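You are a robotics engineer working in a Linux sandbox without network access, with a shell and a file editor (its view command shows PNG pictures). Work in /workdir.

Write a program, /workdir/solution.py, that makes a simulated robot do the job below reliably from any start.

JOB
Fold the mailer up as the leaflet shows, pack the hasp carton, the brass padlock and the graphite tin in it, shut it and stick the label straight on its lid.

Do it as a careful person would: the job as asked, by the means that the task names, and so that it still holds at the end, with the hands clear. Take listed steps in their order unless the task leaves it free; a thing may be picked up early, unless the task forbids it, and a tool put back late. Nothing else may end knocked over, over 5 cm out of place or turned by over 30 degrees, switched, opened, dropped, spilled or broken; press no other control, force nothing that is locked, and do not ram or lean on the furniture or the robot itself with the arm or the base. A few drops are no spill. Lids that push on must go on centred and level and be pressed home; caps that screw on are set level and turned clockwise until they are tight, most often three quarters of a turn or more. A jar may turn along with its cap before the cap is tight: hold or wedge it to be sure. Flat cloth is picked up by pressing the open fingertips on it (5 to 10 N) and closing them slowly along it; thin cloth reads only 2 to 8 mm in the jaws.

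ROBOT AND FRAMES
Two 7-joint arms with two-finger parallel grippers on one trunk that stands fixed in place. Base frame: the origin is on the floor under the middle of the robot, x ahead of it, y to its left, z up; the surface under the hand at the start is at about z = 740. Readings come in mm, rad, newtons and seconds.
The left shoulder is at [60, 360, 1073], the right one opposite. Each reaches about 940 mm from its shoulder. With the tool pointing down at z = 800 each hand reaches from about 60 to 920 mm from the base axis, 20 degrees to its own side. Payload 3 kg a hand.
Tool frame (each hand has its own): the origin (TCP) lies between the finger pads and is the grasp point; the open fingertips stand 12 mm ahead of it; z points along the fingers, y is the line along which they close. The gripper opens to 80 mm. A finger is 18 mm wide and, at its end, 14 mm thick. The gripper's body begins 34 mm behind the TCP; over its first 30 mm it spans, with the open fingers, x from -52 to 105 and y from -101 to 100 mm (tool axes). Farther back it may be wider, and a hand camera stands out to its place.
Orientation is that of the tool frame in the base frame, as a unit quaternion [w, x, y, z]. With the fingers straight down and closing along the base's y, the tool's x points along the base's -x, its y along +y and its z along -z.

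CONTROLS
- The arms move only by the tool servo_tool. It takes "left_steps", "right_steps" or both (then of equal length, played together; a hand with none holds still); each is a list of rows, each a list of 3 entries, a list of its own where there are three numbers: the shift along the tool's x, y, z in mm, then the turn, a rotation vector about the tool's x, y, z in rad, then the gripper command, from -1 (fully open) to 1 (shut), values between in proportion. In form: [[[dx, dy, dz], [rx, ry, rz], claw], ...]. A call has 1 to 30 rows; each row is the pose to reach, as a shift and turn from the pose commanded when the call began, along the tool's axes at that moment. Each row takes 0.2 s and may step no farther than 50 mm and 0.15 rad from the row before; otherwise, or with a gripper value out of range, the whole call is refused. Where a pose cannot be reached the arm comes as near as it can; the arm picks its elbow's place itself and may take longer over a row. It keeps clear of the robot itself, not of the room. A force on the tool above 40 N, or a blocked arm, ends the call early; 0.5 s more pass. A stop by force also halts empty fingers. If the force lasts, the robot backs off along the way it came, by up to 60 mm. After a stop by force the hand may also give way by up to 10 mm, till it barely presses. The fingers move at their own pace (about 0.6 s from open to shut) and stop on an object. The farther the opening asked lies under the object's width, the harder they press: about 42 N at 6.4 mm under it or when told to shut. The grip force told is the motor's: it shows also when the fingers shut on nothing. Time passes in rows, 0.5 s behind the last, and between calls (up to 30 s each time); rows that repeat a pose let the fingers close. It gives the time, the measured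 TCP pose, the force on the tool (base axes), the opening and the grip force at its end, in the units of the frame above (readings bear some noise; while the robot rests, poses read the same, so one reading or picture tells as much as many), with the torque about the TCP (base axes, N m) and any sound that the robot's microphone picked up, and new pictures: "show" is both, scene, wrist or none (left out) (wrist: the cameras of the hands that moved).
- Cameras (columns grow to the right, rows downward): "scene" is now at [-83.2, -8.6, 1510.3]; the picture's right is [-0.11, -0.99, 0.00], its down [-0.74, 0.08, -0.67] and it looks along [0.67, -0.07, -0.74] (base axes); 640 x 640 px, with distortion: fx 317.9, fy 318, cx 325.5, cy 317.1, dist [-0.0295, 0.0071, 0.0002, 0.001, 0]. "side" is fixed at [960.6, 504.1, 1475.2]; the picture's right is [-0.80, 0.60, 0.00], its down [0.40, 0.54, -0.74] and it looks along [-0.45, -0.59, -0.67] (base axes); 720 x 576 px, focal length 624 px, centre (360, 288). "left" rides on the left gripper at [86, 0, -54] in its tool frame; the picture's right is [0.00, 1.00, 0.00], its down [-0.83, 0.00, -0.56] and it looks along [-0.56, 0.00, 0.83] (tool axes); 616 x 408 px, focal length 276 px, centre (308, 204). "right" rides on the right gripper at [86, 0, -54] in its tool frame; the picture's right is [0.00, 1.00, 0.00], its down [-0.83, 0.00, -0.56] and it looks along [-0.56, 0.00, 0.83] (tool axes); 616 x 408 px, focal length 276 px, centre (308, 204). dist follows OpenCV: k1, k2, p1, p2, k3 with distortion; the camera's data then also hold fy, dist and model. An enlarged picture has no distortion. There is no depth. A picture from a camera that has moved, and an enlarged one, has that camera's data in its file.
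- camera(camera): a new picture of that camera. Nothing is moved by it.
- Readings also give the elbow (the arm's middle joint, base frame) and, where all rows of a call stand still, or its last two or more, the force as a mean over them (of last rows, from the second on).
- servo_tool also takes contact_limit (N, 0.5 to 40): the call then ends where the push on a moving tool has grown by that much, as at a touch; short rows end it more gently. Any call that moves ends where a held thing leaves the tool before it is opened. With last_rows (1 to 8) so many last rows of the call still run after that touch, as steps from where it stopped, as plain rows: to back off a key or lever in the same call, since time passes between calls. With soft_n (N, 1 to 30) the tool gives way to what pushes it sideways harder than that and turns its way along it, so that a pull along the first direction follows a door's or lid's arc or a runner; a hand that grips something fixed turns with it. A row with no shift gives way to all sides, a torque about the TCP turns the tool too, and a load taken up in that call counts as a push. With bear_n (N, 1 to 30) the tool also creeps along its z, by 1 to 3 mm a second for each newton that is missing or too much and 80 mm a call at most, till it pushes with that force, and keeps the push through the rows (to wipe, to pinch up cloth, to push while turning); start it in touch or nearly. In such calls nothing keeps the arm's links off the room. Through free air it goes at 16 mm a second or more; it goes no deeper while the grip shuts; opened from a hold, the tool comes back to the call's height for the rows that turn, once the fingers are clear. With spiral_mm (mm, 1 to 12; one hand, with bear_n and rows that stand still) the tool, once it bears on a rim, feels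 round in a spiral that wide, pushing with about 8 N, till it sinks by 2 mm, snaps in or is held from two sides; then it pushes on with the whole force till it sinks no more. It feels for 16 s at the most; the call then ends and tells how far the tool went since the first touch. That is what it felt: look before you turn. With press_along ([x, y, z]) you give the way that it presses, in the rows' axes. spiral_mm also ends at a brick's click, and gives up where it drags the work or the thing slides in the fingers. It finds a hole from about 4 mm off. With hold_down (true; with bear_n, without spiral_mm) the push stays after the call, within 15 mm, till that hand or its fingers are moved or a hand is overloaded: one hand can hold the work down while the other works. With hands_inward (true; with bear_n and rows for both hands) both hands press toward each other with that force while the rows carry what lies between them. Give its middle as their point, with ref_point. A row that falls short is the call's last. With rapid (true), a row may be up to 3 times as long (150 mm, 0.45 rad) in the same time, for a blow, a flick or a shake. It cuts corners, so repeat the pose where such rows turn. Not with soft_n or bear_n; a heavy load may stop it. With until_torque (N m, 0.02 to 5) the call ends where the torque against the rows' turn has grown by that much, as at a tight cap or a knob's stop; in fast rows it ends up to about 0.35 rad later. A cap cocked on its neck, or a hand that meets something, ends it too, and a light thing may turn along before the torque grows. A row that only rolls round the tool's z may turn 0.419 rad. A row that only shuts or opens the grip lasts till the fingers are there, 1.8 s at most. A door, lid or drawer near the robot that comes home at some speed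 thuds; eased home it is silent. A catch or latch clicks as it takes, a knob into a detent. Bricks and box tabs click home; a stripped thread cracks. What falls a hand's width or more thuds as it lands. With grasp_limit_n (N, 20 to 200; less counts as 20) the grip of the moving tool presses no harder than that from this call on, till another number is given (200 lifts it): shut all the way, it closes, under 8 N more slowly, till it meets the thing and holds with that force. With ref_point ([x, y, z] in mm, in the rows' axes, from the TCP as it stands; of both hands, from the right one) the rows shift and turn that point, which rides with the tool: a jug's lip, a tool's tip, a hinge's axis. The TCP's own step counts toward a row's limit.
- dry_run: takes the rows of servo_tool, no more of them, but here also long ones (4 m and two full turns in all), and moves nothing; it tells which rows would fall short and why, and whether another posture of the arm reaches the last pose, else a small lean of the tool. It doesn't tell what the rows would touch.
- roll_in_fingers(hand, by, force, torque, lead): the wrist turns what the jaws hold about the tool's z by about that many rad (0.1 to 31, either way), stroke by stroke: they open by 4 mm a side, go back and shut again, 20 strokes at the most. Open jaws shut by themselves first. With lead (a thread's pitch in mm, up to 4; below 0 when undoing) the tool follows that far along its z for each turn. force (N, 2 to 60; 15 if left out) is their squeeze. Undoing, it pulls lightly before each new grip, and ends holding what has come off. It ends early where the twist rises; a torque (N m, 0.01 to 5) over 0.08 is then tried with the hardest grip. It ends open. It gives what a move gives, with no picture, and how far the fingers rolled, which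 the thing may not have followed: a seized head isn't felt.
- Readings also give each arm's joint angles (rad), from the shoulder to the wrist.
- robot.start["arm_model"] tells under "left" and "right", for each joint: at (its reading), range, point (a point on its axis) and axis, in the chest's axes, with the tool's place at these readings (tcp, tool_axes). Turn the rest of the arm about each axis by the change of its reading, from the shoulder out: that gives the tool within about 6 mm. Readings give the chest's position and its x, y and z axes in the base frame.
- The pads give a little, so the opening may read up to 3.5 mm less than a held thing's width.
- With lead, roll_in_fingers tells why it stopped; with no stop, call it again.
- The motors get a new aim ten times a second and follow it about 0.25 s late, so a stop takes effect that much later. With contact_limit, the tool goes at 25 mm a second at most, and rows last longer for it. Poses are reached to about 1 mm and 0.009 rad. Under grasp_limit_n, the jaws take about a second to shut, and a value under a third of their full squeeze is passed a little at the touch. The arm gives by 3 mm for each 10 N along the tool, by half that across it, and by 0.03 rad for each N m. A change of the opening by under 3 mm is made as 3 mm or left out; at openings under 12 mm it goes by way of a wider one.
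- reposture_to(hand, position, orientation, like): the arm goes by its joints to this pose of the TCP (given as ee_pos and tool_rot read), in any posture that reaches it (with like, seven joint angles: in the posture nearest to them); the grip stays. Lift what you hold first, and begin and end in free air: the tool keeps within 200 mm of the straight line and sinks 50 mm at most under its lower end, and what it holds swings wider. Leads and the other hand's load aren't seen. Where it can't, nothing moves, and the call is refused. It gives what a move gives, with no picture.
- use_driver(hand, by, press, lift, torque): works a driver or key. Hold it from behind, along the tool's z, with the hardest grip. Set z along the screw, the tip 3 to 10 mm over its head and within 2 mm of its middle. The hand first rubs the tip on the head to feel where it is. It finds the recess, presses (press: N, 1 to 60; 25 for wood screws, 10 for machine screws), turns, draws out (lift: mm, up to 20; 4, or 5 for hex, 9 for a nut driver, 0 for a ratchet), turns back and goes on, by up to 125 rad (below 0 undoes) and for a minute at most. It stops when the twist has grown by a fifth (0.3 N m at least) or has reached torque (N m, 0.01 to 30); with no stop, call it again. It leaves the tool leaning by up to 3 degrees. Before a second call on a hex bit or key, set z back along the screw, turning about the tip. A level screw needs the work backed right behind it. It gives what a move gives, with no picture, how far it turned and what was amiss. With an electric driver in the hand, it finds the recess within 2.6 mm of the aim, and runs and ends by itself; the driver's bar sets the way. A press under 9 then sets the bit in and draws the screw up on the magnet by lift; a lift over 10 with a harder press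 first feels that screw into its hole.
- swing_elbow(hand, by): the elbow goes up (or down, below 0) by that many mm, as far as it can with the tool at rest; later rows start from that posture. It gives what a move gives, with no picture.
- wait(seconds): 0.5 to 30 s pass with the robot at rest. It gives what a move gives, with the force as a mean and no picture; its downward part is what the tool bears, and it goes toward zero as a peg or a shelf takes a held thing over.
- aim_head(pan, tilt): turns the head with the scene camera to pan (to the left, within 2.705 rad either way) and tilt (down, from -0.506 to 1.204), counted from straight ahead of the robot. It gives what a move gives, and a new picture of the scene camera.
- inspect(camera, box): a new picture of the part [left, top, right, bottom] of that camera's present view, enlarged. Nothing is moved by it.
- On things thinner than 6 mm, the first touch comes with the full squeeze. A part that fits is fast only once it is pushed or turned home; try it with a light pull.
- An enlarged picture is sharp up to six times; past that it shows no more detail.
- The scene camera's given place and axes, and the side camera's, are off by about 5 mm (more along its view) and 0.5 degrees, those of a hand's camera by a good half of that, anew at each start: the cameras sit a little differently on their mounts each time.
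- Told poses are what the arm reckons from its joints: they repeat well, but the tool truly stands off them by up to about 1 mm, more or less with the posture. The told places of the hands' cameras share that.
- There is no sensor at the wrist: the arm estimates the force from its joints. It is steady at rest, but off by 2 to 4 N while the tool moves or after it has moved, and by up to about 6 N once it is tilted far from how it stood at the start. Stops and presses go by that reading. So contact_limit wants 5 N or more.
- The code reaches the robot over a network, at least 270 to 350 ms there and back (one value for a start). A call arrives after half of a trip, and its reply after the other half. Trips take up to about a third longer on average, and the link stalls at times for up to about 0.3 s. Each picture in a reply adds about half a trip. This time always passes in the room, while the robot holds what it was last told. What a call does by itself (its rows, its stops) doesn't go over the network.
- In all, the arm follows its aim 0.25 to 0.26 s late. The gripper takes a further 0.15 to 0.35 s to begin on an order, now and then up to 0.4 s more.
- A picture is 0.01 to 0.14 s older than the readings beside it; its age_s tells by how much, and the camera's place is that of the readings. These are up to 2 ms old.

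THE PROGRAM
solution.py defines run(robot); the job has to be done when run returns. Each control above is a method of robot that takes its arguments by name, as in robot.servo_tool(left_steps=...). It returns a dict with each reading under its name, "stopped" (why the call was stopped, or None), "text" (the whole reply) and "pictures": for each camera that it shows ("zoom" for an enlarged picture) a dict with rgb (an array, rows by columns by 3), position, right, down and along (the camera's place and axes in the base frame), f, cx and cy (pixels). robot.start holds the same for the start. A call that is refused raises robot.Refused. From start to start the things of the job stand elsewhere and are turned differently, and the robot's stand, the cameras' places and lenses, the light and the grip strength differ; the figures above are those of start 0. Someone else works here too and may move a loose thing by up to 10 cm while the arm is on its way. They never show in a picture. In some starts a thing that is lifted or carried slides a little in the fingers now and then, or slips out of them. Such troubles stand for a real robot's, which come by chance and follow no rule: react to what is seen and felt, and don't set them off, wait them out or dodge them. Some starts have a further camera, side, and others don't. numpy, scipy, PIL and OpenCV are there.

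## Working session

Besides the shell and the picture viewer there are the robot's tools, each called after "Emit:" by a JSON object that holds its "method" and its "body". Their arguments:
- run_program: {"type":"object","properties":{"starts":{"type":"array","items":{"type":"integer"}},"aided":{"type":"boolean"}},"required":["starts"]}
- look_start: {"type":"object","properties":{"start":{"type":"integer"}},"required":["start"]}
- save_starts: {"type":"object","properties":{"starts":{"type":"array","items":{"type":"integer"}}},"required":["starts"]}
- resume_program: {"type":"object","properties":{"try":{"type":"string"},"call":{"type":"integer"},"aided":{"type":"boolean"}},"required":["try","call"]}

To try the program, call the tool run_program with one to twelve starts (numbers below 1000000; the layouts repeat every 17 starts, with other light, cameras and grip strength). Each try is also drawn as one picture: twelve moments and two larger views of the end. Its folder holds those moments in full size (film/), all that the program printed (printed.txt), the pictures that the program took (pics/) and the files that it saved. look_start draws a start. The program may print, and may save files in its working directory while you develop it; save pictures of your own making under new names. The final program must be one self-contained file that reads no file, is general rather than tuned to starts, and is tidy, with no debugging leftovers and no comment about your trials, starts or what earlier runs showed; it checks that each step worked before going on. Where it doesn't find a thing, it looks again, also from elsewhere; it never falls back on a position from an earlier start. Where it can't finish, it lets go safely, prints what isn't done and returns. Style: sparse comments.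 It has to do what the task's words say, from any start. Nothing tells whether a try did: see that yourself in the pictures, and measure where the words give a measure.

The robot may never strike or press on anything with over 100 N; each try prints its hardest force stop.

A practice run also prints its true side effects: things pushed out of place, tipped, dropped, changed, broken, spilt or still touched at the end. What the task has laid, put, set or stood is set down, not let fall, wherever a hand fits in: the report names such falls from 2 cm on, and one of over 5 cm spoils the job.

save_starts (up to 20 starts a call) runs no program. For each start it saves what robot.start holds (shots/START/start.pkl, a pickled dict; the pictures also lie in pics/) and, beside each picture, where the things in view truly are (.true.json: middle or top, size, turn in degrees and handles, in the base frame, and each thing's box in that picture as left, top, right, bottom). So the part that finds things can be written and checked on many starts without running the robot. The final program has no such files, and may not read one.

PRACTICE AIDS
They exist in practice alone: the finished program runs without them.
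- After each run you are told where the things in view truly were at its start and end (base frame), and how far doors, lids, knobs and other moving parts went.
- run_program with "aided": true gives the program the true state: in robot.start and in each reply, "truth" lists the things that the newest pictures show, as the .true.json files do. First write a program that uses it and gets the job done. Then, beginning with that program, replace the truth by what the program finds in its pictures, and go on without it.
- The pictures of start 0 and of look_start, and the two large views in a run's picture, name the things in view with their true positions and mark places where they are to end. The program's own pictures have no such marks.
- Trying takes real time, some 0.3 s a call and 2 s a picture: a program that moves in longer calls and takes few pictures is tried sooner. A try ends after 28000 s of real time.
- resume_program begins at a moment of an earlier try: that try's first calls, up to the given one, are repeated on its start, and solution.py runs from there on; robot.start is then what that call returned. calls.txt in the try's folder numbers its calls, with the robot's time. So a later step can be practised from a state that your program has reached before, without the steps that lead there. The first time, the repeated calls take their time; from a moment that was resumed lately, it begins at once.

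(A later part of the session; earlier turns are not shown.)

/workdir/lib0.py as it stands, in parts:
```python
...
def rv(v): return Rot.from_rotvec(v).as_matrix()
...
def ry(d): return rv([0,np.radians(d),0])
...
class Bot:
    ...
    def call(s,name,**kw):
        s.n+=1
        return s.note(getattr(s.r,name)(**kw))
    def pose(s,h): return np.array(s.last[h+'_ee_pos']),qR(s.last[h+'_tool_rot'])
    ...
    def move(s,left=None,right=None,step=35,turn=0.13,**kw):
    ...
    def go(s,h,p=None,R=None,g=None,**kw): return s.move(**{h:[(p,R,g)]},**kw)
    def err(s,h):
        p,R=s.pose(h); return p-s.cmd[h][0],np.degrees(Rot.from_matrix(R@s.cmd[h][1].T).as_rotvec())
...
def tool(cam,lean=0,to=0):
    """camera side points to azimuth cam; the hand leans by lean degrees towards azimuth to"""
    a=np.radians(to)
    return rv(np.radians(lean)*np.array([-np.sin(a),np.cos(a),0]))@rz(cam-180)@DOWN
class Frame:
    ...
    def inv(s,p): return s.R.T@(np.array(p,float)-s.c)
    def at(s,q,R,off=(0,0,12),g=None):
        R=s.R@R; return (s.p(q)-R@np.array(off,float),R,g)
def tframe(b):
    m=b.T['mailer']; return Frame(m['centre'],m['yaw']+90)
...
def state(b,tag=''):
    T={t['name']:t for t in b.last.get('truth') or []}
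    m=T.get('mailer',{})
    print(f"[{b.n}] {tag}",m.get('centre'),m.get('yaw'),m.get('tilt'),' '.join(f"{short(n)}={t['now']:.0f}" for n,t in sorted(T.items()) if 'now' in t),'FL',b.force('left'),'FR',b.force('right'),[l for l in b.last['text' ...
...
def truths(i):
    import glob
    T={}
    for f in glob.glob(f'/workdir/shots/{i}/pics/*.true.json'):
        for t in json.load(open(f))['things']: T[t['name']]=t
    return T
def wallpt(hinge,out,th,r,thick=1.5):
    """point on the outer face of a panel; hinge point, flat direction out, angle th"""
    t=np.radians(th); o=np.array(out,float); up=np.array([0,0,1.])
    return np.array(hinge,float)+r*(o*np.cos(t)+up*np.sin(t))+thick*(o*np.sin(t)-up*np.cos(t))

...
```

Emit:
{"method": "resume_program", "body": {"try": "017_start16", "call": 19, "aided": true}}

```text
start 16: the program ran to its end; ended at 60 s after 8 calls; force stops 1, the hardest at 40 N; side effects: lo box is still touched; lo box front is still touched; picture: runs/019_start16/film.png
truly, at the start (base frame, mm): mailer middle [541.0, -78.0, 741.0], turned -81.0 degrees; hasp carton middle [680.0, 253.0, 757.0], turned -69.0 degrees; mailer inside top [545.0, -78.0, 743.0], turned -81.0 degrees; brass padlock middle [613.0, 232.0, 757.0], turned 12.0 degrees; graphite tin middle [749.0, 275.0, 757.0], turned -72.0 degrees; label middle [675.0, -374.0, 816.0], turned -122.0 degrees; mailer right back ear middle [641.0, -179.0, 741.0], turned to 0.0 degrees (shut 90.0, open 0.0); mailer right lid wing middle [725.0, -155.0, 741.0], turned to 0.0 degrees (shut 90.0, open 0.0); mailer right wall top middle [564.0, -231.0, 741.0], turned to 0.0 degrees (shut 90.0, open 0.0); mailer right outer wall middle [559.0, -199.0, 741.0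], turned to -0.0 degrees (shut 90.0, open 0.0); mailer right inner wall middle [569.0, -263.0, 741.0], turned to 0.0 degrees (shut 90.0, open 0.0); mailer back wall middle [625.0, -65.0, 741.0], turned to -0.0 degrees (shut 90.0, open 0.0); label feeder middle [725.0, -405.0, 777.0], turned -122.0 degrees; order board middle [680.0, 253.0, 744.0], turned -72.0 degrees; mailer lid middle [708.0, -53.0, 741.0], turned to -0.0 degrees (shut 90.0, open 0.0); mailer right front ear middle [475.0, -204.0, 741.0], turned to -0.0 degrees (shut 90.0, open 0.0)
truly, at the end (base frame, mm): mailer middle [507.0, -76.0, 741.0], turned -96.0 degrees; mailer inside top [511.0, -77.0, 743.0], turned -96.0 degrees; brass padlock middle [613.0, 232.0, 757.0], turned 12.0 degrees; label middle [675.0, -374.0, 816.0], turned -122.0 degrees; mailer front wall middle [473.0, -73.0, 759.0], turned to 141.7 degrees (shut 90.0, open 0.0); mailer back wall middle [592.0, -85.0, 742.0], turned to 0.0 degrees (shut 90.0, open 0.0); mailer left front ear middle [480.0, 41.0, 764.0], turned to -16.5 degrees (shut 90.0, open 0.0); mailer left outer wall middle [520.0, 46.0, 742.0], turned to 0.5 degrees (shut 90.0, open 0.0); mailer right back ear middle [579.0, -199.0, 742.0], turned to 0.1 degrees (shut 90.0, open 0.0); mailer right outer wall middle [494.0, -198.0, 742.0], turned to 0.5 degrees (shut 90.0, open 0.0); mailer right front ear middle [456.0, -185.0, 764.0], turned to -16.5 degrees (shut 90.0, open 0.0); mailer left wall top middle [523.0, 78.0, 742.0], turned to -0.0 degrees (shut 90.0, open 0.0); mailer right wall top middle [491.0, -230.0, 742.0], turned to -0.0 degrees (shut 90.0, open 0.0); mailer lid middle [676.0, -93.0, 742.0], turned to -0.0 degrees (shut 90.0, open 0.0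); mailer left back ear middle [602.0, 29.0, 742.0], turned to 0.2 degrees (shut 90.0, open 0.0); mailer left inner wall middle [526.0, 110.0, 742.0], turned to 0.0 degrees (shut 90.0, open 0.0)
truly, parts that move: mailer right back ear turns from 90 (shut) to 0 (open) degrees: 0 at the start, 0 to 0.1 on the way, 0.1 at the end; mailer right lid wing turns from 90 (shut) to 0 (open) degrees: 0 at the start, 0 to 0 on the way, 0 at the end; mailer right wall top turns from 90 (shut) to 0 (open) degrees: 0 at the start, 0 to 0 on the way, -0 at the end; mailer right outer wall turns from 90 (shut) to 0 (open) degrees: -0 at the start, -0 to 0.5 on the way, 0.5 at the end; mailer right inner wall turns from 90 (shut) to 0 (open) degrees: 0 at the start, 0 to 0 on the way, 0 at the end; mailer back wall turns from 90 (shut) to 0 (open) degrees: -0 at the start, -0 to -0 on the way, 0 at the end; mailer lid turns from 90 (shut) to 0 (open) degrees: -0 at the start, -0 to -0 on the way, -0 at the end; mailer right front ear turns from 90 (shut) to 0 (open) degrees: -0 at the start, -16.5 to -0 on the way, -16.5 at the end
```

```bash
cd /workdir; ./lg
```

```text
[0] [500, -76, 741] -94 0 FW=35 FL [ 1. -0.6 -1. ] FR [ 2. 0.6 13.8] 
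lifted by [-4.1 -0.8 18.9]
[3] press [499, -77, 741] -94 0 FW=35 FL [-0.3 0.4 0.5] FR [-9.5 -4.6 26. ] 
[4] th130 [503, -75, 741] -96 0 FW=124 FL [-2.2 -0.6 4.9] FR [-3.1 -2.6 26.8] 
(([ 0.1, -0.3, 1.6]), ([-0.3, 0.1, 0.1]))
[5] rel [503, -75, 741] -96 0 FW=63 FL [0.6 0.7 0.2] FR [-2. -2.2 23.8] 
[6] th150 [503, -75, 741] -96 0 FW=143 LFE=-15 RFE=-15 FL [-8.9 7.7 13. ] FR [-2.3 -2.4 25.6] 
(([-3.8, 0.6, 4.1]), ([-0.2, -0.2, 0.1]))
[7] rel [503, -75, 741] -96 0 FW=74 LFE=-6 RFE=-6 FL [ 0.8 0.8 -0.1] FR [-2. -2.3 23.5] 
 stopped: stopped in row 15 (right hand): the force on the tool passed its limit at 40 N (the readings are from after th
[8] ABORT [507, -76, 741] -96 0 FW=142 LFE=-16 RFE=-16 FL [-3.8 2.9 7.1] FR [-1.8 -1.5 6.6] 
```

```bash
cd /workdir
cat > solution.py <<'E'
import sys; sys.path.insert(0,'/workdir')
from lib0 import *
@dev
def run(b):
    b.gap['right']=30
    F=tframe(b); state(b)
    RR=tool(180,40,0); RL=tool(0,35,180); KR=(-7,0,11); K=(8.7,0,12); V=40
    H=[-56.5,V,1.5]; O=[-1,0,0]
    def rel(th):
        b.move(left=[F.at(wallpt(H,O,t,42,3),RL,K) for t in range(th,59,-10)],step=20); state(b,'  rel')
    def push(th,r=42,t0=60):
        b.move(left=[F.at(wallpt(H,O,t,r),RL,K) for t in list(range(t0,th,10))+[th]],step=20); state(b,f'th{th}'); print(b.err('left'))
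    p0=b.cmd['right'][0].copy()
    b.go('right',p0+[0,0,25]); b.cmd['right']=b.pose('right')
    b.move(right=[F.at([25,-30,20],RR,KR,g=60),F.at([25,-30,7],RR,KR)])
    b.move(right=[F.at([25,-30,-1],RR,KR)],step=3); state(b,'press'); print(b.err('right'))
    push(140,t0=30); rel(140)
    for s in (0,0,5,10,20,30,60,120):
        F=tframe(b); push(140)
        while s>0: b.call('wait',seconds=min(s,30)); s-=30; state(b,'hold')
        rel(140)
    for i in range(3): b.call('wait',seconds=20); state(b)
E
```

```text
(no output)
```

Emit:
{"method": "resume_program", "body": {"try": "017_start16", "call": 19, "aided": true}}

```text
start 16: the program ran to its end; ended at 406 s after 34 calls; force stops 0; side effects: lo box is still touched; picture: runs/020_start16/film.png
truly, at the start (base frame, mm): mailer middle [541.0, -78.0, 741.0], turned -81.0 degrees; hasp carton middle [680.0, 253.0, 757.0], turned -69.0 degrees; mailer inside top [545.0, -78.0, 743.0], turned -81.0 degrees; brass padlock middle [613.0, 232.0, 757.0], turned 12.0 degrees; graphite tin middle [749.0, 275.0, 757.0], turned -72.0 degrees; label middle [675.0, -374.0, 816.0], turned -122.0 degrees; mailer right back ear middle [641.0, -179.0, 741.0], turned to 0.0 degrees (shut 90.0, open 0.0); mailer right lid wing middle [725.0, -155.0, 741.0], turned to 0.0 degrees (shut 90.0, open 0.0); mailer right wall top middle [564.0, -231.0, 741.0], turned to 0.0 degrees (shut 90.0, open 0.0); mailer right outer wall middle [559.0, -199.0, 741.0], turned to -0.0 degrees (shut 90.0, open 0.0); mailer right inner wall middle [569.0, -263.0, 741.0], turned to 0.0 degrees (shut 90.0, open 0.0); mailer back wall middle [625.0, -65.0, 741.0], turned to -0.0 degrees (shut 90.0, open 0.0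); label feeder middle [725.0, -405.0, 777.0], turned -122.0 degrees; order board middle [680.0, 253.0, 744.0], turned -72.0 degrees; mailer lid middle [708.0, -53.0, 741.0], turned to -0.0 degrees (shut 90.0, open 0.0); mailer right front ear middle [475.0, -204.0, 741.0], turned to -0.0 degrees (shut 90.0, open 0.0)
truly, at the end (base frame, mm): mailer middle [506.0, -75.0, 741.0], turned -98.0 degrees; mailer inside top [510.0, -75.0, 743.0], turned -98.0 degrees; brass padlock middle [613.0, 232.0, 757.0], turned 12.0 degrees; label middle [675.0, -374.0, 816.0], turned -122.0 degrees; mailer front wall middle [447.0, -67.0, 770.0], turned to 83.0 degrees (shut 90.0, open 0.0); mailer back wall middle [591.0, -86.0, 741.0], turned to 0.0 degrees (shut 90.0, open 0.0); mailer left front ear middle [462.0, 47.0, 769.0], turned to -0.7 degrees (shut 90.0, open 0.0); mailer right outer wall middle [490.0, -196.0, 742.0], turned to 0.0 degrees (shut 90.0, open 0.0); mailer right back ear middle [574.0, -200.0, 742.0], turned to 0.0 degrees (shut 90.0, open 0.0); mailer right front ear middle [431.0, -181.0, 769.0], turned to -0.7 degrees (shut 90.0, open 0.0); mailer right wall top middle [485.0, -228.0, 742.0], turned to -0.0 degrees (shut 90.0, open 0.0); mailer left outer wall middle [523.0, 46.0, 742.0], turned to 0.0 degrees (shut 90.0, open 0.0); mailer lid middle [674.0, -98.0, 741.0], turned to -0.0 degrees (shut 90.0, open 0.0); mailer left wall top middle [527.0, 79.0, 742.0], turned to -0.0 degrees (shut 90.0, open 0.0); mailer left back ear middle [605.0, 27.0, 742.0], turned to 0.0 degrees (shut 90.0, open 0.0); mailer right inner wall middle [481.0, -260.0, 741.0], turned to 0.0 degrees (shut 90.0, open 0.0)
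truly, parts that move: mailer right back ear turns from 90 (shut) to 0 (open) degrees: 0 at the start, 0 to 0 on the way, 0 at the end; mailer right lid wing turns from 90 (shut) to 0 (open) degrees: 0 at the start, 0 to 0 on the way, 0 at the end; mailer right wall top turns from 90 (shut) to 0 (open) degrees: 0 at the start, 0 to 0 on the way, -0 at the end; mailer right outer wall turns from 90 (shut) to 0 (open) degrees: -0 at the start, -0 to -0 on the way, 0 at the end; mailer right inner wall turns from 90 (shut) to 0 (open) degrees: 0 at the start, 0 to 0 on the way, 0 at the end; mailer back wall turns from 90 (shut) to 0 (open) degrees: -0 at the start, -0 to -0 on the way, 0 at the end; mailer lid turns from 90 (shut) to 0 (open) degrees: -0 at the start, -0 to -0 on the way, -0 at the end; mailer right front ear turns from 90 (shut) to 0 (open) degrees: -0 at the start, -9.4 to -0 on the way, -0.7 at the end
```

```bash
cd /workdir; ./lg
```

```text
[0] [500, -76, 741] -94 0 FW=35 FL [ 1. -0.6 -1. ] FR [ 2. 0.6 13.8] 
[3] press [499, -77, 741] -94 0 FW=35 FL [0.2 1.3 0.7] FR [-5.4 -4.2 17.2] 
(([1. , 0.3, 6.1]), ([ 0. , 0.1, -0. ]))
[4] th140 [505, -75, 741] -97 0 FW=132 FL [-3.2 -0.8 3.1] FR [ 0.8 -1.7 14.1] 
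(([ 0.2, -0.9, 1.9]), ([-0.5, 0.1, -0. ]))
[5] rel [505, -75, 741] -97 0 FW=67 FL [-0.6 0.9 1.2] FR [ 0.9 -1.8 13.1] 
[6] th140 [505, -75, 741] -97 0 FW=137 LFE=-4 RFE=-4 FL [-7.2 5.1 4.7] FR [ 1.2 -1.6 13.3] 
(([-1.5, 0.8, 1.3]), ([-0.3, 0.3, -0.1]))
[7] rel [505, -75, 741] -97 0 FW=73 LFE=-1 RFE=-1 FL [ 1.5 1.2 -0.3] FR [ 0.7 -1.7 13.9] 
[8] th140 [505, -75, 741] -97 0 FW=138 LFE=-5 RFE=-5 FL [-5.6 2.5 7.2] FR [ 0.9 -1.6 13.5] 
(([-1.2, 0.4, 1.5]), ([-0.3, 0.1, -0.1]))
[9] rel [505, -75, 741] -97 0 FW=76 LFE=-1 RFE=-1 FL [-0.2 1.4 -1. ] FR [ 0.6 -1.6 14. ] 
[10] th140 [505, -75, 741] -97 0 FW=138 LFE=-5 RFE=-5 FL [-7. 2.7 6.2] FR [ 1.4 -1.5 12.9] 
(([-1.1, 0. , 1.4]), ([-0.4, 0.1, -0.2]))
[11] hold [505, -75, 741] -97 0 FW=138 LFE=-7 RFE=-7 FL [-6.2 2.4 5.5] FR [ 1.3 -1.8 13.2] 
[12] rel [505, -75, 741] -97 0 FW=82 LFE=-1 RFE=-1 FL [0.2 0.5 1.2] FR [ 0.9 -1.6 13.5] 
[13] th140 [505, -75, 741] -97 0 FW=137 LFE=-4 RFE=-4 FL [-7.1 2.3 5.1] FR [ 1.3 -1.5 13. ] 
(([-1.9, 0.3, 0.9]), ([-0.4, 0.3, -0.2]))
[14] hold [506, -75, 741] -97 0 FW=138 LFE=-7 RFE=-7 FL [-6.2 1.7 4.2] FR [ 1.2 -1.4 13.1] 
[15] rel [506, -75, 741] -97 0 FW=82 LFE=-1 RFE=-1 FL [-0.4 0.5 -1.9] FR [ 1. -1.8 13.6] 
[16] th140 [506, -75, 741] -97 0 FW=138 LFE=-5 RFE=-5 FL [-6.9 2. 3.7] FR [ 1.5 -1.5 12.7] 
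(([-1.8, 0. , 1.4]), ([-0.4, 0.3, -0.2]))
[17] hold [506, -75, 741] -97 0 FW=139 LFE=-8 RFE=-8 FL [-5.7 1.4 3.2] FR [ 1.6 -1.7 13.1] 
[18] rel [506, -75, 741] -97 0 FW=83 LFE=-1 RFE=-1 FL [ 0.4 0.8 -0.9] FR [ 1.4 -1.5 13.5] 
[19] th140 [506, -75, 741] -97 0 FW=138 LFE=-5 RFE=-5 FL [-5.8 1.7 5.5] FR [ 1.5 -1.7 12.9] 
(([-1.2, 0.1, 1.6]), ([-0.3, 0.1, -0.3]))
[20] hold [506, -75, 741] -98 0 FW=139 LFE=-8 RFE=-8 FL [-5. 1.2 4.8] FR [ 1.9 -1.8 12.9] 
[21] rel [506, -75, 741] -98 0 FW=83 LFE=-1 RFE=-1 FL [-0.9 1.1 0.8] FR [ 1.6 -1.8 13.3] 
[22] th140 [506, -75, 741] -98 0 FW=138 LFE=-6 RFE=-6 FL [-8.4 4. 3.9] FR [ 1.8 -1.9 13.1] 
(([-1.9, 0.8, 0.9]), ([-0.2, 0.3, -0. ]))
[23] hold [506, -75, 741] -98 0 FW=139 LFE=-9 RFE=-9 FL [-6.9 3.1 3.1] FR [ 2.3 -2.1 12.9] 
[24] hold [506, -75, 741] -98 0 FW=139 LFE=-9 RFE=-9 FL [-6.5 2.8 3.1] FR [ 2.2 -2.3 12.9] 
[25] rel [506, -75, 741] -98 0 FW=83 LFE=-1 RFE=-1 FL [ 0.9 0.5 -0.3] FR [ 2.1 -2.1 12.7] 
[26] th140 [506, -75, 741] -98 0 FW=138 LFE=-6 RFE=-6 FL [-5.5 4.9 6.7] FR [ 2.3 -2.3 12.8] 
(([-1.3, 0.5, 1.1]), ([-0.2, 0.1, -0.1]))
[27] hold [506, -75, 741] -98 0 FW=139 LFE=-9 RFE=-9 FL [-4.2 4.2 6.1] FR [ 2.3 -2.4 12.8] 
[28] hold [506, -75, 741] -98 0 FW=139 LFE=-9 RFE=-9 FL [-4.1 4.1 5.9] FR [ 2.5 -2.6 12.8] 
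[29] hold [506, -75, 741] -98 0 FW=139 LFE=-9 RFE=-9 FL [-4. 3.8 6. ] FR [ 2.5 -2.5 12.7] 
[30] hold [506, -75, 741] -98 0 FW=139 LFE=-9 RFE=-9 FL [-3.8 3.6 6.1] FR [ 2.6 -2.6 12.8] 
[31] rel [506, -75, 741] -98 0 FW=83 LFE=-1 RFE=-1 FL [-0.2 1. 0.5] FR [ 2.3 -2.5 12.9] 
[32] [506, -75, 741] -98 0 FW=83 LFE=-1 RFE=-1 FL [-0.1 1.2 0.4] FR [ 2.1 -2.7 13.2] 
[33] [506, -75, 741] -98 0 FW=83 LFE=-1 RFE=-1 FL [-0.1 1.2 0.4] FR [ 1.8 -2.4 13.2] 
[34] [506, -75, 741] -98 0 FW=83 LFE=-1 RFE=-1 FL [-0.2 1.1 0.4] FR [ 1.8 -2.6 13.4] 
```

```bash
cd /workdir
python3 -c "
import cv2;im=cv2.imread('tmp/blank_raw.png');print(im.shape)"; python3 -c "
import pickle;s=pickle.load(open('shots/0/start.pkl','rb'));import json;print(json.dumps(s['arm_model'],default=str)[:2500])"; python3 - <<'E'
import sys; sys.path.insert(0,'/workdir')
from lib0 import *
for n,t in truths(16).items(): print(n,{k:v for k,v in t.items() if k not in('name','box')})
E
```

```text
(1260, 1380, 3)
{"left": {"at": [-0.00785, -0.2913, 0.0857, 2.51868, 0.03072, 0.91263, 0.05533], "range": [[-2.86234, 2.86234], [-1.72788, 1.72788], [-2.86234, 2.86234], [0.10472, 3.03687], [-2.86234, 2.86234], [-0.57596, 3.12414], [-3.64774, 2.07694]], "point": [[60.0, 360.0, 0.0], [60.0, 360.0, 0.0], [-30.7, 359.3, 302.7], [48.1, 352.8, 326.3], [401.7, 330.7, 156.9], [401.7, 330.7, 156.9], [489.7, 325.9, 50.0]], "axis": [[0.0, 0.0, -1.0], [-0.0079, 1.0, 0.0], [0.2871, 0.0023, -0.9579], [0.0741, 0.997, 0.0246], [-0.7904, 0.0437, 0.611], [0.0554, 0.9985, 0.0003], [-0.0008, -0.0002, 1.0]], "slides": [false, false, false, false, false, false, false], "tcp": [489.8, 325.9, -50.0], "tool_axes": [[-1.0, 0.0, -0.0008], [0.0, 1.0, 0.0002], [0.0008, 0.0002, -1.0]]}, "right": {"at": [0.29514, 0.19495, 0.10315, 1.97885, -0.02426, 0.96848, 0.4105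], "range": [[-2.86234, 2.86234], [-1.72788, 1.72788], [-2.86234, 2.86234], [0.10472, 3.03687], [-2.86234, 2.86234], [-0.57596, 3.12414], [-3.64774, 2.07694]], "point": [[60.0, -360.0, 0.0], [60.0, -360.0, 0.0], [118.6, -342.2, 310.0], [193.1, -310.6, 294.1], [527.0, -167.6, 144.7], [527.0, -167.6, 144.7], [607.8, -132.5, 37.8]], "axis": [[0.0, 0.0, 1.0], [-0.2909, 0.9567, 0.0], [0.1853, 0.0563, 0.9811], [-0.3861, 0.9223, 0.02], [0.756, 0.3287, -0.5661], [-0.3988, 0.917, -0.0001], [0.0005, 0.0001, -1.0]], "slides": [false, false, false, false, false, false, false], "tcp": [607.8, -132.5, -62.2], "tool_axes": [[-1.0, 0.0004, -0.0005], [0.0004, 1.0, 0.0001], [0.0005, 0.0001, -1.0]]}}
mailer {'centre': [541.0, -78.0, 741.0], 'size': [186.0, 113.0, 3.0], 'yaw': -81.0, 'tilt': 0, 'foot_top_z': [740.0, 743.0]}
hasp carton {'centre': [680.0, 253.0, 757.0], 'size': [85.0, 36.0, 16.0], 'yaw': -69.0, 'tilt': 0, 'foot_top_z': [749.0, 765.0]}
mailer inside {'top': [545.0, -78.0, 743.0], 'size': [142.0, 86.0], 'yaw': -81.0}
brass padlock {'centre': [613.0, 232.0, 757.0], 'size': [40.0, 62.0, 16.0], 'yaw': 12.0, 'tilt': 0, 'foot_top_z': [749.0, 765.0]}
graphite tin {'centre': [749.0, 275.0, 757.0], 'size': [44.0, 44.0, 16.0], 'yaw': -72.0, 'tilt': 0, 'foot_top_z': [749.0, 765.0]}
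label {'centre': [675.0, -374.0, 816.0], 'size': [76.0, 50.0, 0.0], 'yaw': -122.0, 'tilt': 0, 'foot_top_z': [815.0, 816.0]}
mailer right back ear {'centre': [641.0, -179.0, 741.0], 'handles': [[640.0, -199.0, 741.0]], 'moves': 'turns', 'axis': [-0.99, -0.15, 0.0], 'pivot': [639.0, -154.0, 741.0], 'now': 0.0, 'shut_open': [90.0, 0.0]}
mailer right lid wing {'centre': [725.0, -155.0, 741.0], 'handles': [[739.0, -173.0, 741.0]], 'moves': 'turns', 'axis': [-0.99, -0.15, 0.0], 'pivot': [719.0, -134.0, 741.0], 'now': 0.0, 'shut_open': [90.0, 0.0]}
mailer right wall top {'centre': [564.0, -231.0, 741.0], 'moves': 'turns', 'axis': [-0.99, -0.15, 0.0], 'pivot': [563.0, -228.0, 741.0], 'now': 0.0, 'shut_open': [90.0, 0.0]}
mailer right outer wall {'centre': [559.0, -199.0, 741.0], 'moves': 'turns', 'axis': [-0.99, -0.15, 0.0], 'pivot': [555.0, -171.0, 741.0], 'now': -0.0, 'shut_open': [90.0, 0.0]}
mailer right inner wall {'centre': [569.0, -263.0, 741.0], 'handles': [[572.0, -283.0, 741.0]], 'moves': 'turns', 'axis': [-0.99, -0.15, 0.0], 'pivot': [564.0, -235.0, 741.0], 'now': 0.0, 'shut_open': [90.0, 0.0]}
mailer back wall {'centre': [625.0, -65.0, 741.0], 'moves': 'turns', 'axis': [0.15, -0.99, 0.0], 'pivot': [597.0, -70.0, 741.0], 'now': -0.0, 'shut_open': [90.0, 0.0]}
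label feeder {'centre': [725.0, -405.0, 777.0], 'size': [120.0, 118.0, 75.0], 'yaw': -122.0, 'tilt': 0, 'foot_top_z': [740.0, 815.0]}
order board {'centre': [680.0, 253.0, 744.0], 'size': [120.0, 230.0, 9.0], 'yaw': -72.0, 'tilt': 0, 'foot_top_z': [740.0, 749.0]}
mailer lid {'centre': [708.0, -53.0, 741.0], 'moves': 'turns', 'axis': [0.15, -0.99, 0.0], 'pivot': [654.0, -61.0, 741.0], 'now': -0.0, 'shut_open': [90.0, 0.0]}
mailer right front ear {'centre': [475.0, -204.0, 741.0], 'handles': [[481.0, -223.0, 741.0]], 'moves': 'turns', 'axis': [-0.99, -0.15, 0.0], 'pivot': [469.0, -180.0, 741.0], 'now': -0.0, 'shut_open': [90.0, 0.0]}
```

View /workdir/tmp/blank_raw.png

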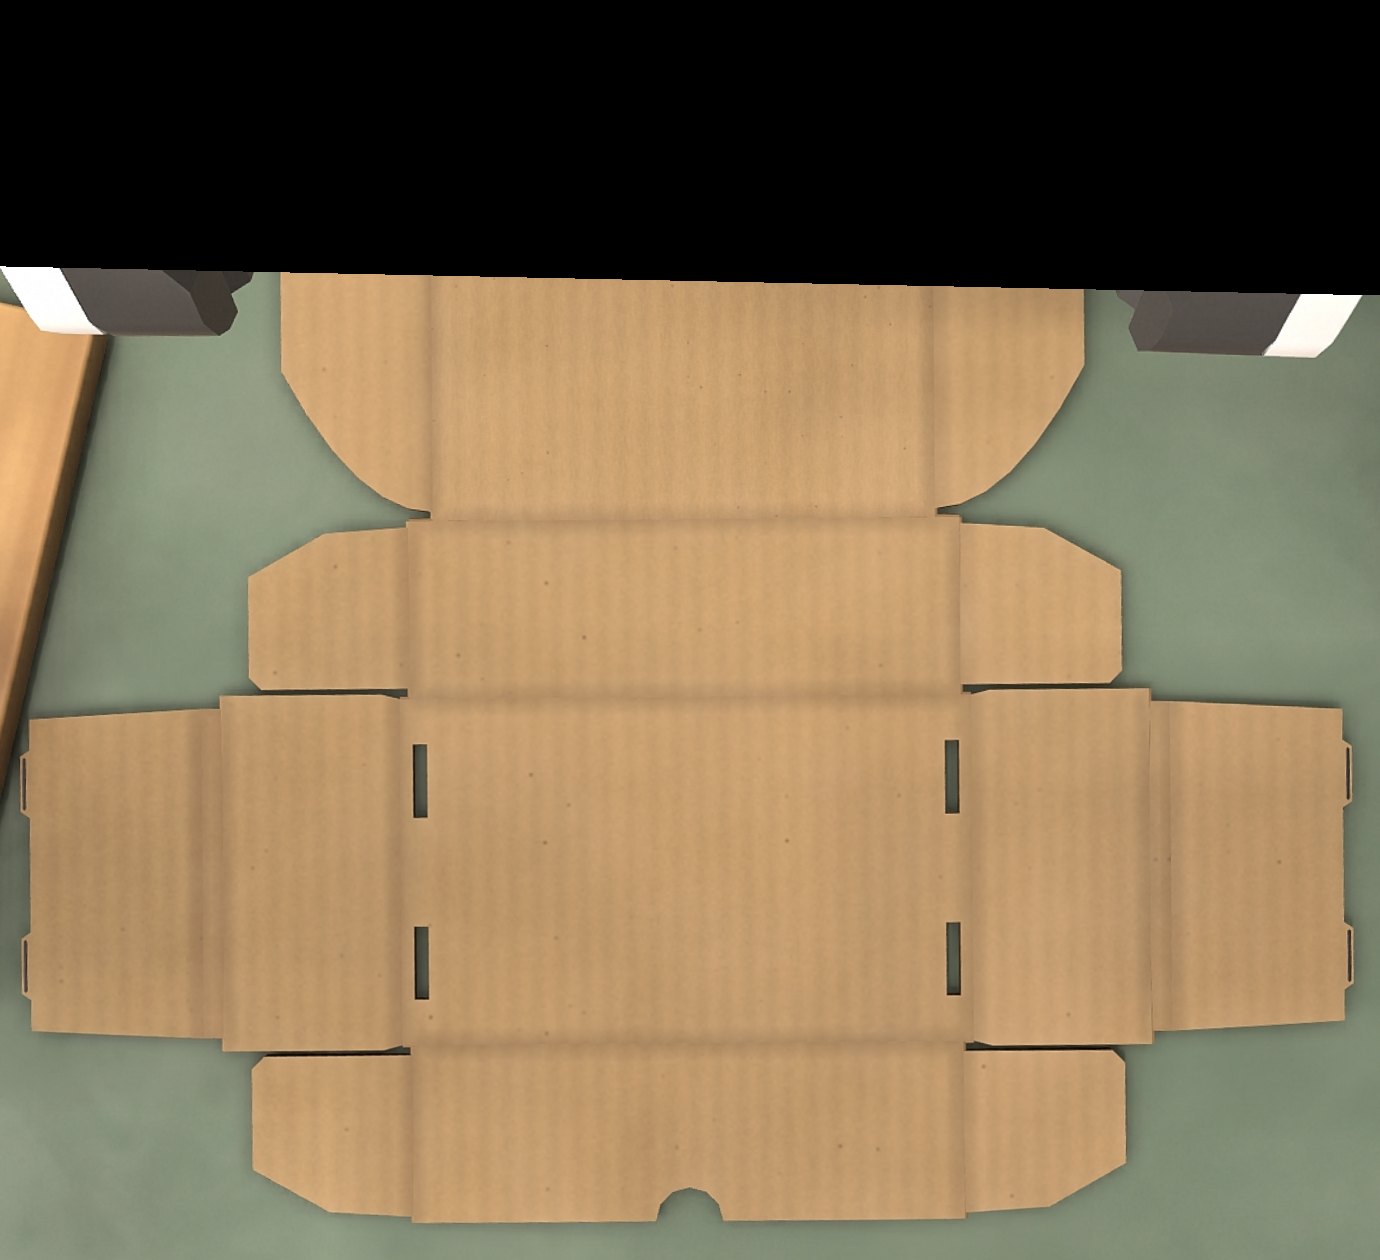

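```bash
cd /workdir; cat > model.py <<'E'
import numpy as np, cv2, pickle
from lib0 import *
def sym(p): return np.array(list(p)+[(a,-b) for a,b in p[::-1]],float)
EAR=np.array([(0,3.3),(48,3.8),(52,8),(52,41.3),(27.5,55),(0,56.3)])
WING=np.array([(0,2.3),(7.5,3.6),(16,7.2),(24.5,14),(32.7,24),(41,35),(49,48),(49,98),(0,106)])
TUCK=sym([(0,80),(35,80),(46,74),(52,60)])
FLAT=dict(FW=0,BW=0,L=0,TF=0,**{s+n:0 for s in 'LR' for n in('FE','BE','OW','WT','IW','LW')})
def panels(A):
    """name -> origin, axes (out, along, inner normal as columns), outline"""
    A={**FLAT,**A}; P={}; X,Y,Z=np.eye(3)
    def add(n,o,out,al,nr,poly):
        t=np.radians(A[n]); a=out*np.cos(t)+nr*np.sin(t); c=nr*np.cos(t)-out*np.sin(t)
        P[n]=(o,np.c_[a,al,c],np.array(poly,float)); return o,a,al,c
    O=np.array([0,0,1.5]); P['B']=(O,np.eye(3),sym([(-56.5,93.3),(56.5,93.3)]))
    f=add('FW',O-56.5*X,-X,Y,Z,sym([(0,90),(58.3,90),(58.3,11),(52,9),(47.5,2)]))
    k=add('BW',O+56.5*X,X,Y,Z,sym([(0,90),(57.9,90)]))
    l=add('L',k[0]+57.9*k[1],k[1],Y,k[3],sym([(0,82),(109.4,82)]))
    add('TF',l[0]+109.4*l[1],l[1],Y,l[3],TUCK)
    for S,s in(('L',1),('R',-1)):
        add(S+'FE',f[0]+90*s*Y,s*Y,f[1],f[3],EAR); add(S+'BE',k[0]+90*s*Y,s*Y,k[1],k[3],EAR)
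        add(S+'LW',l[0]+82*s*Y,s*Y,l[1],l[3],WING)
        w=add(S+'OW',O+93.3*s*Y,s*Y,X,Z,sym([(0,56.8),(7,58.2),(57.9,58.2)]))
        w=add(S+'WT',w[0]+57.9*w[1],w[1],X,w[3],sym([(0,54),(7,54)]))
        add(S+'IW',w[0]+7*w[1],w[1],X,w[3],sym([(0,54),(56.6,51)]))
    return P
_c={}
def pts(poly):
    k=poly.tobytes()
    if k not in _c:
        o=[a+(b-a)*t for a,b in zip(poly,np.roll(poly,-1,0)) for t in np.arange(0,1,2/max(2,np.linalg.norm(b-a)))]
        lo,hi=poly.min(0),poly.max(0); c=poly.astype(np.float32)
        o+=[(x,y) for x in np.arange(lo[0],hi[0],3) for y in np.arange(lo[1],hi[1],3) if cv2.pointPolygonTest(c,(float(x),float(y)),False)>0]
        _c[k]=np.array(o)
    return _c[k]
def hand(g):
    h=g/2; B={}
    for n,s in(('+',1),('-',-1)):
        y=lambda a,b:sorted((s*(h+a),s*(h+b)))
        B['tip'+n]=[(-8.7,8.7),y(0,13.3),(-5.5,12)]
        B['strut'+n]=[(-9,9),y(4,19),(-14,-5.5)]; B['strut2'+n]=[(-10.5,10.5),y(6,25),(-34,-14)]
    B['body']=[(-21,21),(-101,101),(-70,-34)]; B['body2']=[(-31,31),(-98,98),(-100,-70)]
    B['dark']=[(-52,-20),(-22,22),(-81,-44)]; B['cam']=[(77,111),(-13,13),(-80,-49)]; B['stalk']=[(30,80),(-6,6),(-105,-62)]
    B['link7']=[(-44,44),(-44,44),(-190,-107)]
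    return {n:np.array(v,float) for n,v in B.items()}
def sdf(box,q):
    d=np.abs(q-box.mean(1))-(box[:,1]-box[:,0])/2
    return np.linalg.norm(np.maximum(d,0),axis=-1)+np.minimum(d.max(-1),0)
def boxpts(b):
    g=np.stack(np.meshgrid(*[np.linspace(a,c,int((c-a)/6)+2) for a,c in b]),-1).reshape(-1,3); return g[sdf(b,g)>-1e-6]
def check(A,hands,lim=6,edge=-1e9):
    """hands: list of (p,R,gap) in the mailer frame; returns pairs nearer than lim"""
    out=[]; P=panels(A); W={n:o+pts(poly)@M[:,:2].T for n,(o,M,poly) in P.items()}
    for i,(p,R,g) in enumerate(hands):
        H=hand(g)
        for n,w in W.items():
            q=(w-p)@R
            for m,b in H.items():
                d=sdf(b,q).min()-1.5
                if d<lim: out.append((d,f'h{i}.{m}-{n}'))
        for m,b in H.items():
            w=boxpts(b)@R.T+p; k=w[:,0]>edge-3
            if k.any() and w[k,2].min()<lim: out.append((w[k,2].min(),f'h{i}.{m}-table'))
    if len(hands)==2:
        (p,R,g),(p2,R2,g2)=hands
        out.append(min((sdf(b2,(boxpts(b)@R.T+p-p2)@R2).min(),f'HH {m}-{m2}') for m,b in hand(g).items() for m2,b2 in hand(g2).items()))
    return ' '.join(f'{n}:{d:.0f}' for d,n in sorted(out))
def draw(A,hands,views=((180,5),(90,5),(215,35),(180,89)),S=420,sc=0.85):
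    faces=[]
    for n,(o,M,poly) in panels(A).items(): faces.append((o+poly@M[:,:2].T,(110,160,205)))
    for i,(p,R,g) in enumerate(hands):
        for m,b in hand(g).items():
            for ax in range(3):
                for e in(0,1):
                    q=np.zeros((4,3)); q[:,ax]=b[ax,e]; q[:,(ax+1)%3]=b[(ax+1)%3,[0,1,1,0]]; q[:,(ax+2)%3]=b[(ax+2)%3,[0,0,1,1]]
                    faces.append((q@R.T+p,((220,170,150),(150,210,160))[i]))
    ims=[]
    for az,el in views:
        a,e=np.radians([az,el]); d=np.array([np.cos(a)*np.cos(e),np.sin(a)*np.cos(e),np.sin(e)]); r=np.array([-np.sin(a),np.cos(a),0]); u=np.cross(d,r)
        im=np.full((S,S,3),255,np.uint8)
        for q,c in sorted(faces,key=lambda f:(f[0]@d).mean()):
            w=q-[0,0,70]; px=np.int32(np.c_[S/2+sc*w@r,S/2-sc*w@u]); ov=im.copy(); cv2.fillPoly(ov,[px],c); im=cv2.addWeighted(ov,.6,im,.4,0); cv2.polylines(im,[px],True,(40,40,40),1,cv2.LINE_AA)
        ims.append(im)
    return np.hstack(ims)
def at(q,R,off=(0,0,12),g=0): return (np.array(q,float)-R@np.array(off,float),R,g)
ST=pickle.load(open('/workdir/shots/0/start.pkl','rb')); AM=ST['arm_model']; CH=np.array(ST['chest position'])
def fk(h,q):
    m=AM[h]; R=np.eye(3); t=np.zeros(3); J=[]
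    for p,a,d in zip(np.array(m['point']),np.array(m['axis']),np.array(q)-m['at']):
        J.append((R@p+t+CH,R@a)); Q=rv(a/np.linalg.norm(a)*d); t=t+R@(p-Q@p); R=R@Q
    return R@m['tcp']+t+CH,R@np.array(m['tool_axes']).T,J
def ik(h,p,R,q=None,n=150):
    m=AM[h]; lo,hi=np.array(m['range']).T; q=np.array(m['at'] if q is None else q,float)
    for i in range(n):
        P,Q,J=fk(h,q); e=np.r_[(p-P)/300,Rot.from_matrix(R@Q.T).as_rotvec()]
        if np.linalg.norm(e)<1e-3 and i>15: break
        Jm=np.array([np.r_[np.cross(a,P-o)/300,a] for o,a in J]).T; Ji=Jm.T@np.linalg.inv(Jm@Jm.T+2e-3*np.eye(6))
        x=(q-(lo+hi)/2)/((hi-lo)/2); d=Ji@e+(np.eye(7)-Ji@Jm)@(-0.3*x**5)*(i<n-30)
        q=np.clip(q+d*min(1,0.25/np.abs(d).max()),lo,hi)
    return q,np.linalg.norm(e)*300,np.minimum(q-lo,hi-q)
E
cat > tmp/t1.py <<'E'
import sys; sys.path.insert(0,'/workdir')
from model import *
print(np.array(AM['left']['tool_axes']))
H=at([-25,-20,3],tool(180,35,180),(7,0,11),60)
def wingpinch(bw,lid,s=75,w=30,g=3,up=0):
    o,M,_=panels(dict(BW=bw,L=lid-bw))['L']; a,n=M[:,0],M[:,2]
    z=np.array([0,-1.,0]); R=np.c_[a,np.cross(z,a),z]@ry(up)
    return (o+s*a+[0,82+w,0],R,g)
ims=[]
for bw,lid in((45,50),(90,90),(138,120)):
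    W=wingpinch(bw,lid); A=dict(BW=bw,L=lid-bw); print(bw,check(A,[H,W],edge=-65)); ims.append(draw(A,[H,W]))
    for cx,cy in((355,0),(515,-208),(515,39),(420,-100)):
        q,e,m=ik('left',W[0]+[cx,cy,740],W[1]); q2,e2,m2=ik('right',H[0]+[cx,cy,740],H[1]); print('  ',cx,cy,np.round(q,1),round(e),round(m.min(),2),'|',np.round(q2,1),round(e2),round(m2.min(),2))
cv2.imwrite('/workdir/tmp/a.png',np.vstack(ims))
E
python3 tmp/t1.py
```

```text
[[-1.  0. -0.]
 [ 0.  1.  0.]
 [ 0.  0. -1.]]
45 h0.tip+-B:-1 h0.tip--B:-1 h1.tip--LLW:-0 h1.tip+-LLW:0 h0.tip+-table:1 h0.tip--table:1 h1.strut--LLW:4 h1.strut+-LLW:4 h1.strut2--LLW:6 h1.strut2+-LLW:6 HH body2-body:130
   355 0 [-0.1  0.6  0.2  2.3  1.6  1.4  0.9] 0 0.76 | [-0.6  1.6  1.2  2.6 -2.4  1.8  2.1] 0 0.0
   515 -208 [0.1 1.1 0.4 1.5 1.6 1.1 1.2] 0 0.66 | [ 0.9  0.7 -0.5  2.7  0.  -0.6  0.6] 61 0.0
   515 39 [-0.2  0.9  0.2  1.7  1.5  1.5  1.2] 0 0.83 | [ 1.6  0.9 -0.8  2.3 -0.4 -0.2  1.5] 0 0.4
   420 -100 [-0.   0.8  0.4  2.   1.7  1.3  1. ] 0 0.93 | [-0.9  1.4  1.1  2.7 -2.5  1.4  2. ] 0 0.09
90 h0.tip+-B:-1 h0.tip--B:-1 h1.tip+-LLW:0 h1.tip--LLW:0 h0.tip+-table:1 h0.tip--table:1 h1.strut+-LLW:4 h1.strut--LLW:4 HH body2-body:69
   355 0 [0.  0.4 0.1 2.6 1.7 1.5 0.1] 0 0.46 | [-0.6  1.6  1.2  2.6 -2.4  1.8  2.1] 0 0.0
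   515 -208 [0.1 0.8 0.4 1.9 1.8 1.1 0.4] 0 0.91 | [ 0.9  0.7 -0.5  2.7  0.  -0.6  0.6] 61 0.0
   515 39 [-0.1  0.6  0.1  2.1  1.5  1.5  0.4] 0 0.92 | [ 1.6  0.9 -0.8  2.3 -0.4 -0.2  1.5] 0 0.4
   420 -100 [0.1 0.6 0.3 2.3 1.8 1.3 0.2] 0 0.72 | [-0.9  1.4  1.1  2.7 -2.5  1.4  2. ] 0 0.09
138 h0.dark-L:-3 h0.tip+-B:-1 h0.tip--B:-1 h1.tip+-LLW:-0 h1.tip--LLW:-0 h0.tip+-table:1 h0.tip--table:1 h1.strut+-LLW:4 h1.strut--LLW:4 h1.strut2+-LLW:6 h1.strut2--LLW:6 HH body2-tip+:23
   355 0 [ 0.1  0.5  0.   2.7  1.7  1.6 -0.6] 0 0.31 | [-0.6  1.6  1.2  2.6 -2.4  1.8  2.1] 0 0.0
   515 -208 [ 0.2  0.8  0.4  2.1  1.9  1.2 -0.3] 0 0.92 | [ 0.9  0.7 -0.5  2.7  0.  -0.6  0.6] 61 0.0
   515 39 [-0.1  0.6  0.1  2.3  1.6  1.5 -0.3] 0 0.72 | [ 1.6  0.9 -0.8  2.3 -0.4 -0.2  1.5] 0 0.4
   420 -100 [ 0.2  0.5  0.2  2.5  1.9  1.4 -0.5] 0 0.54 | [-0.9  1.4  1.1  2.7 -2.5  1.4  2. ] 0 0.09
```

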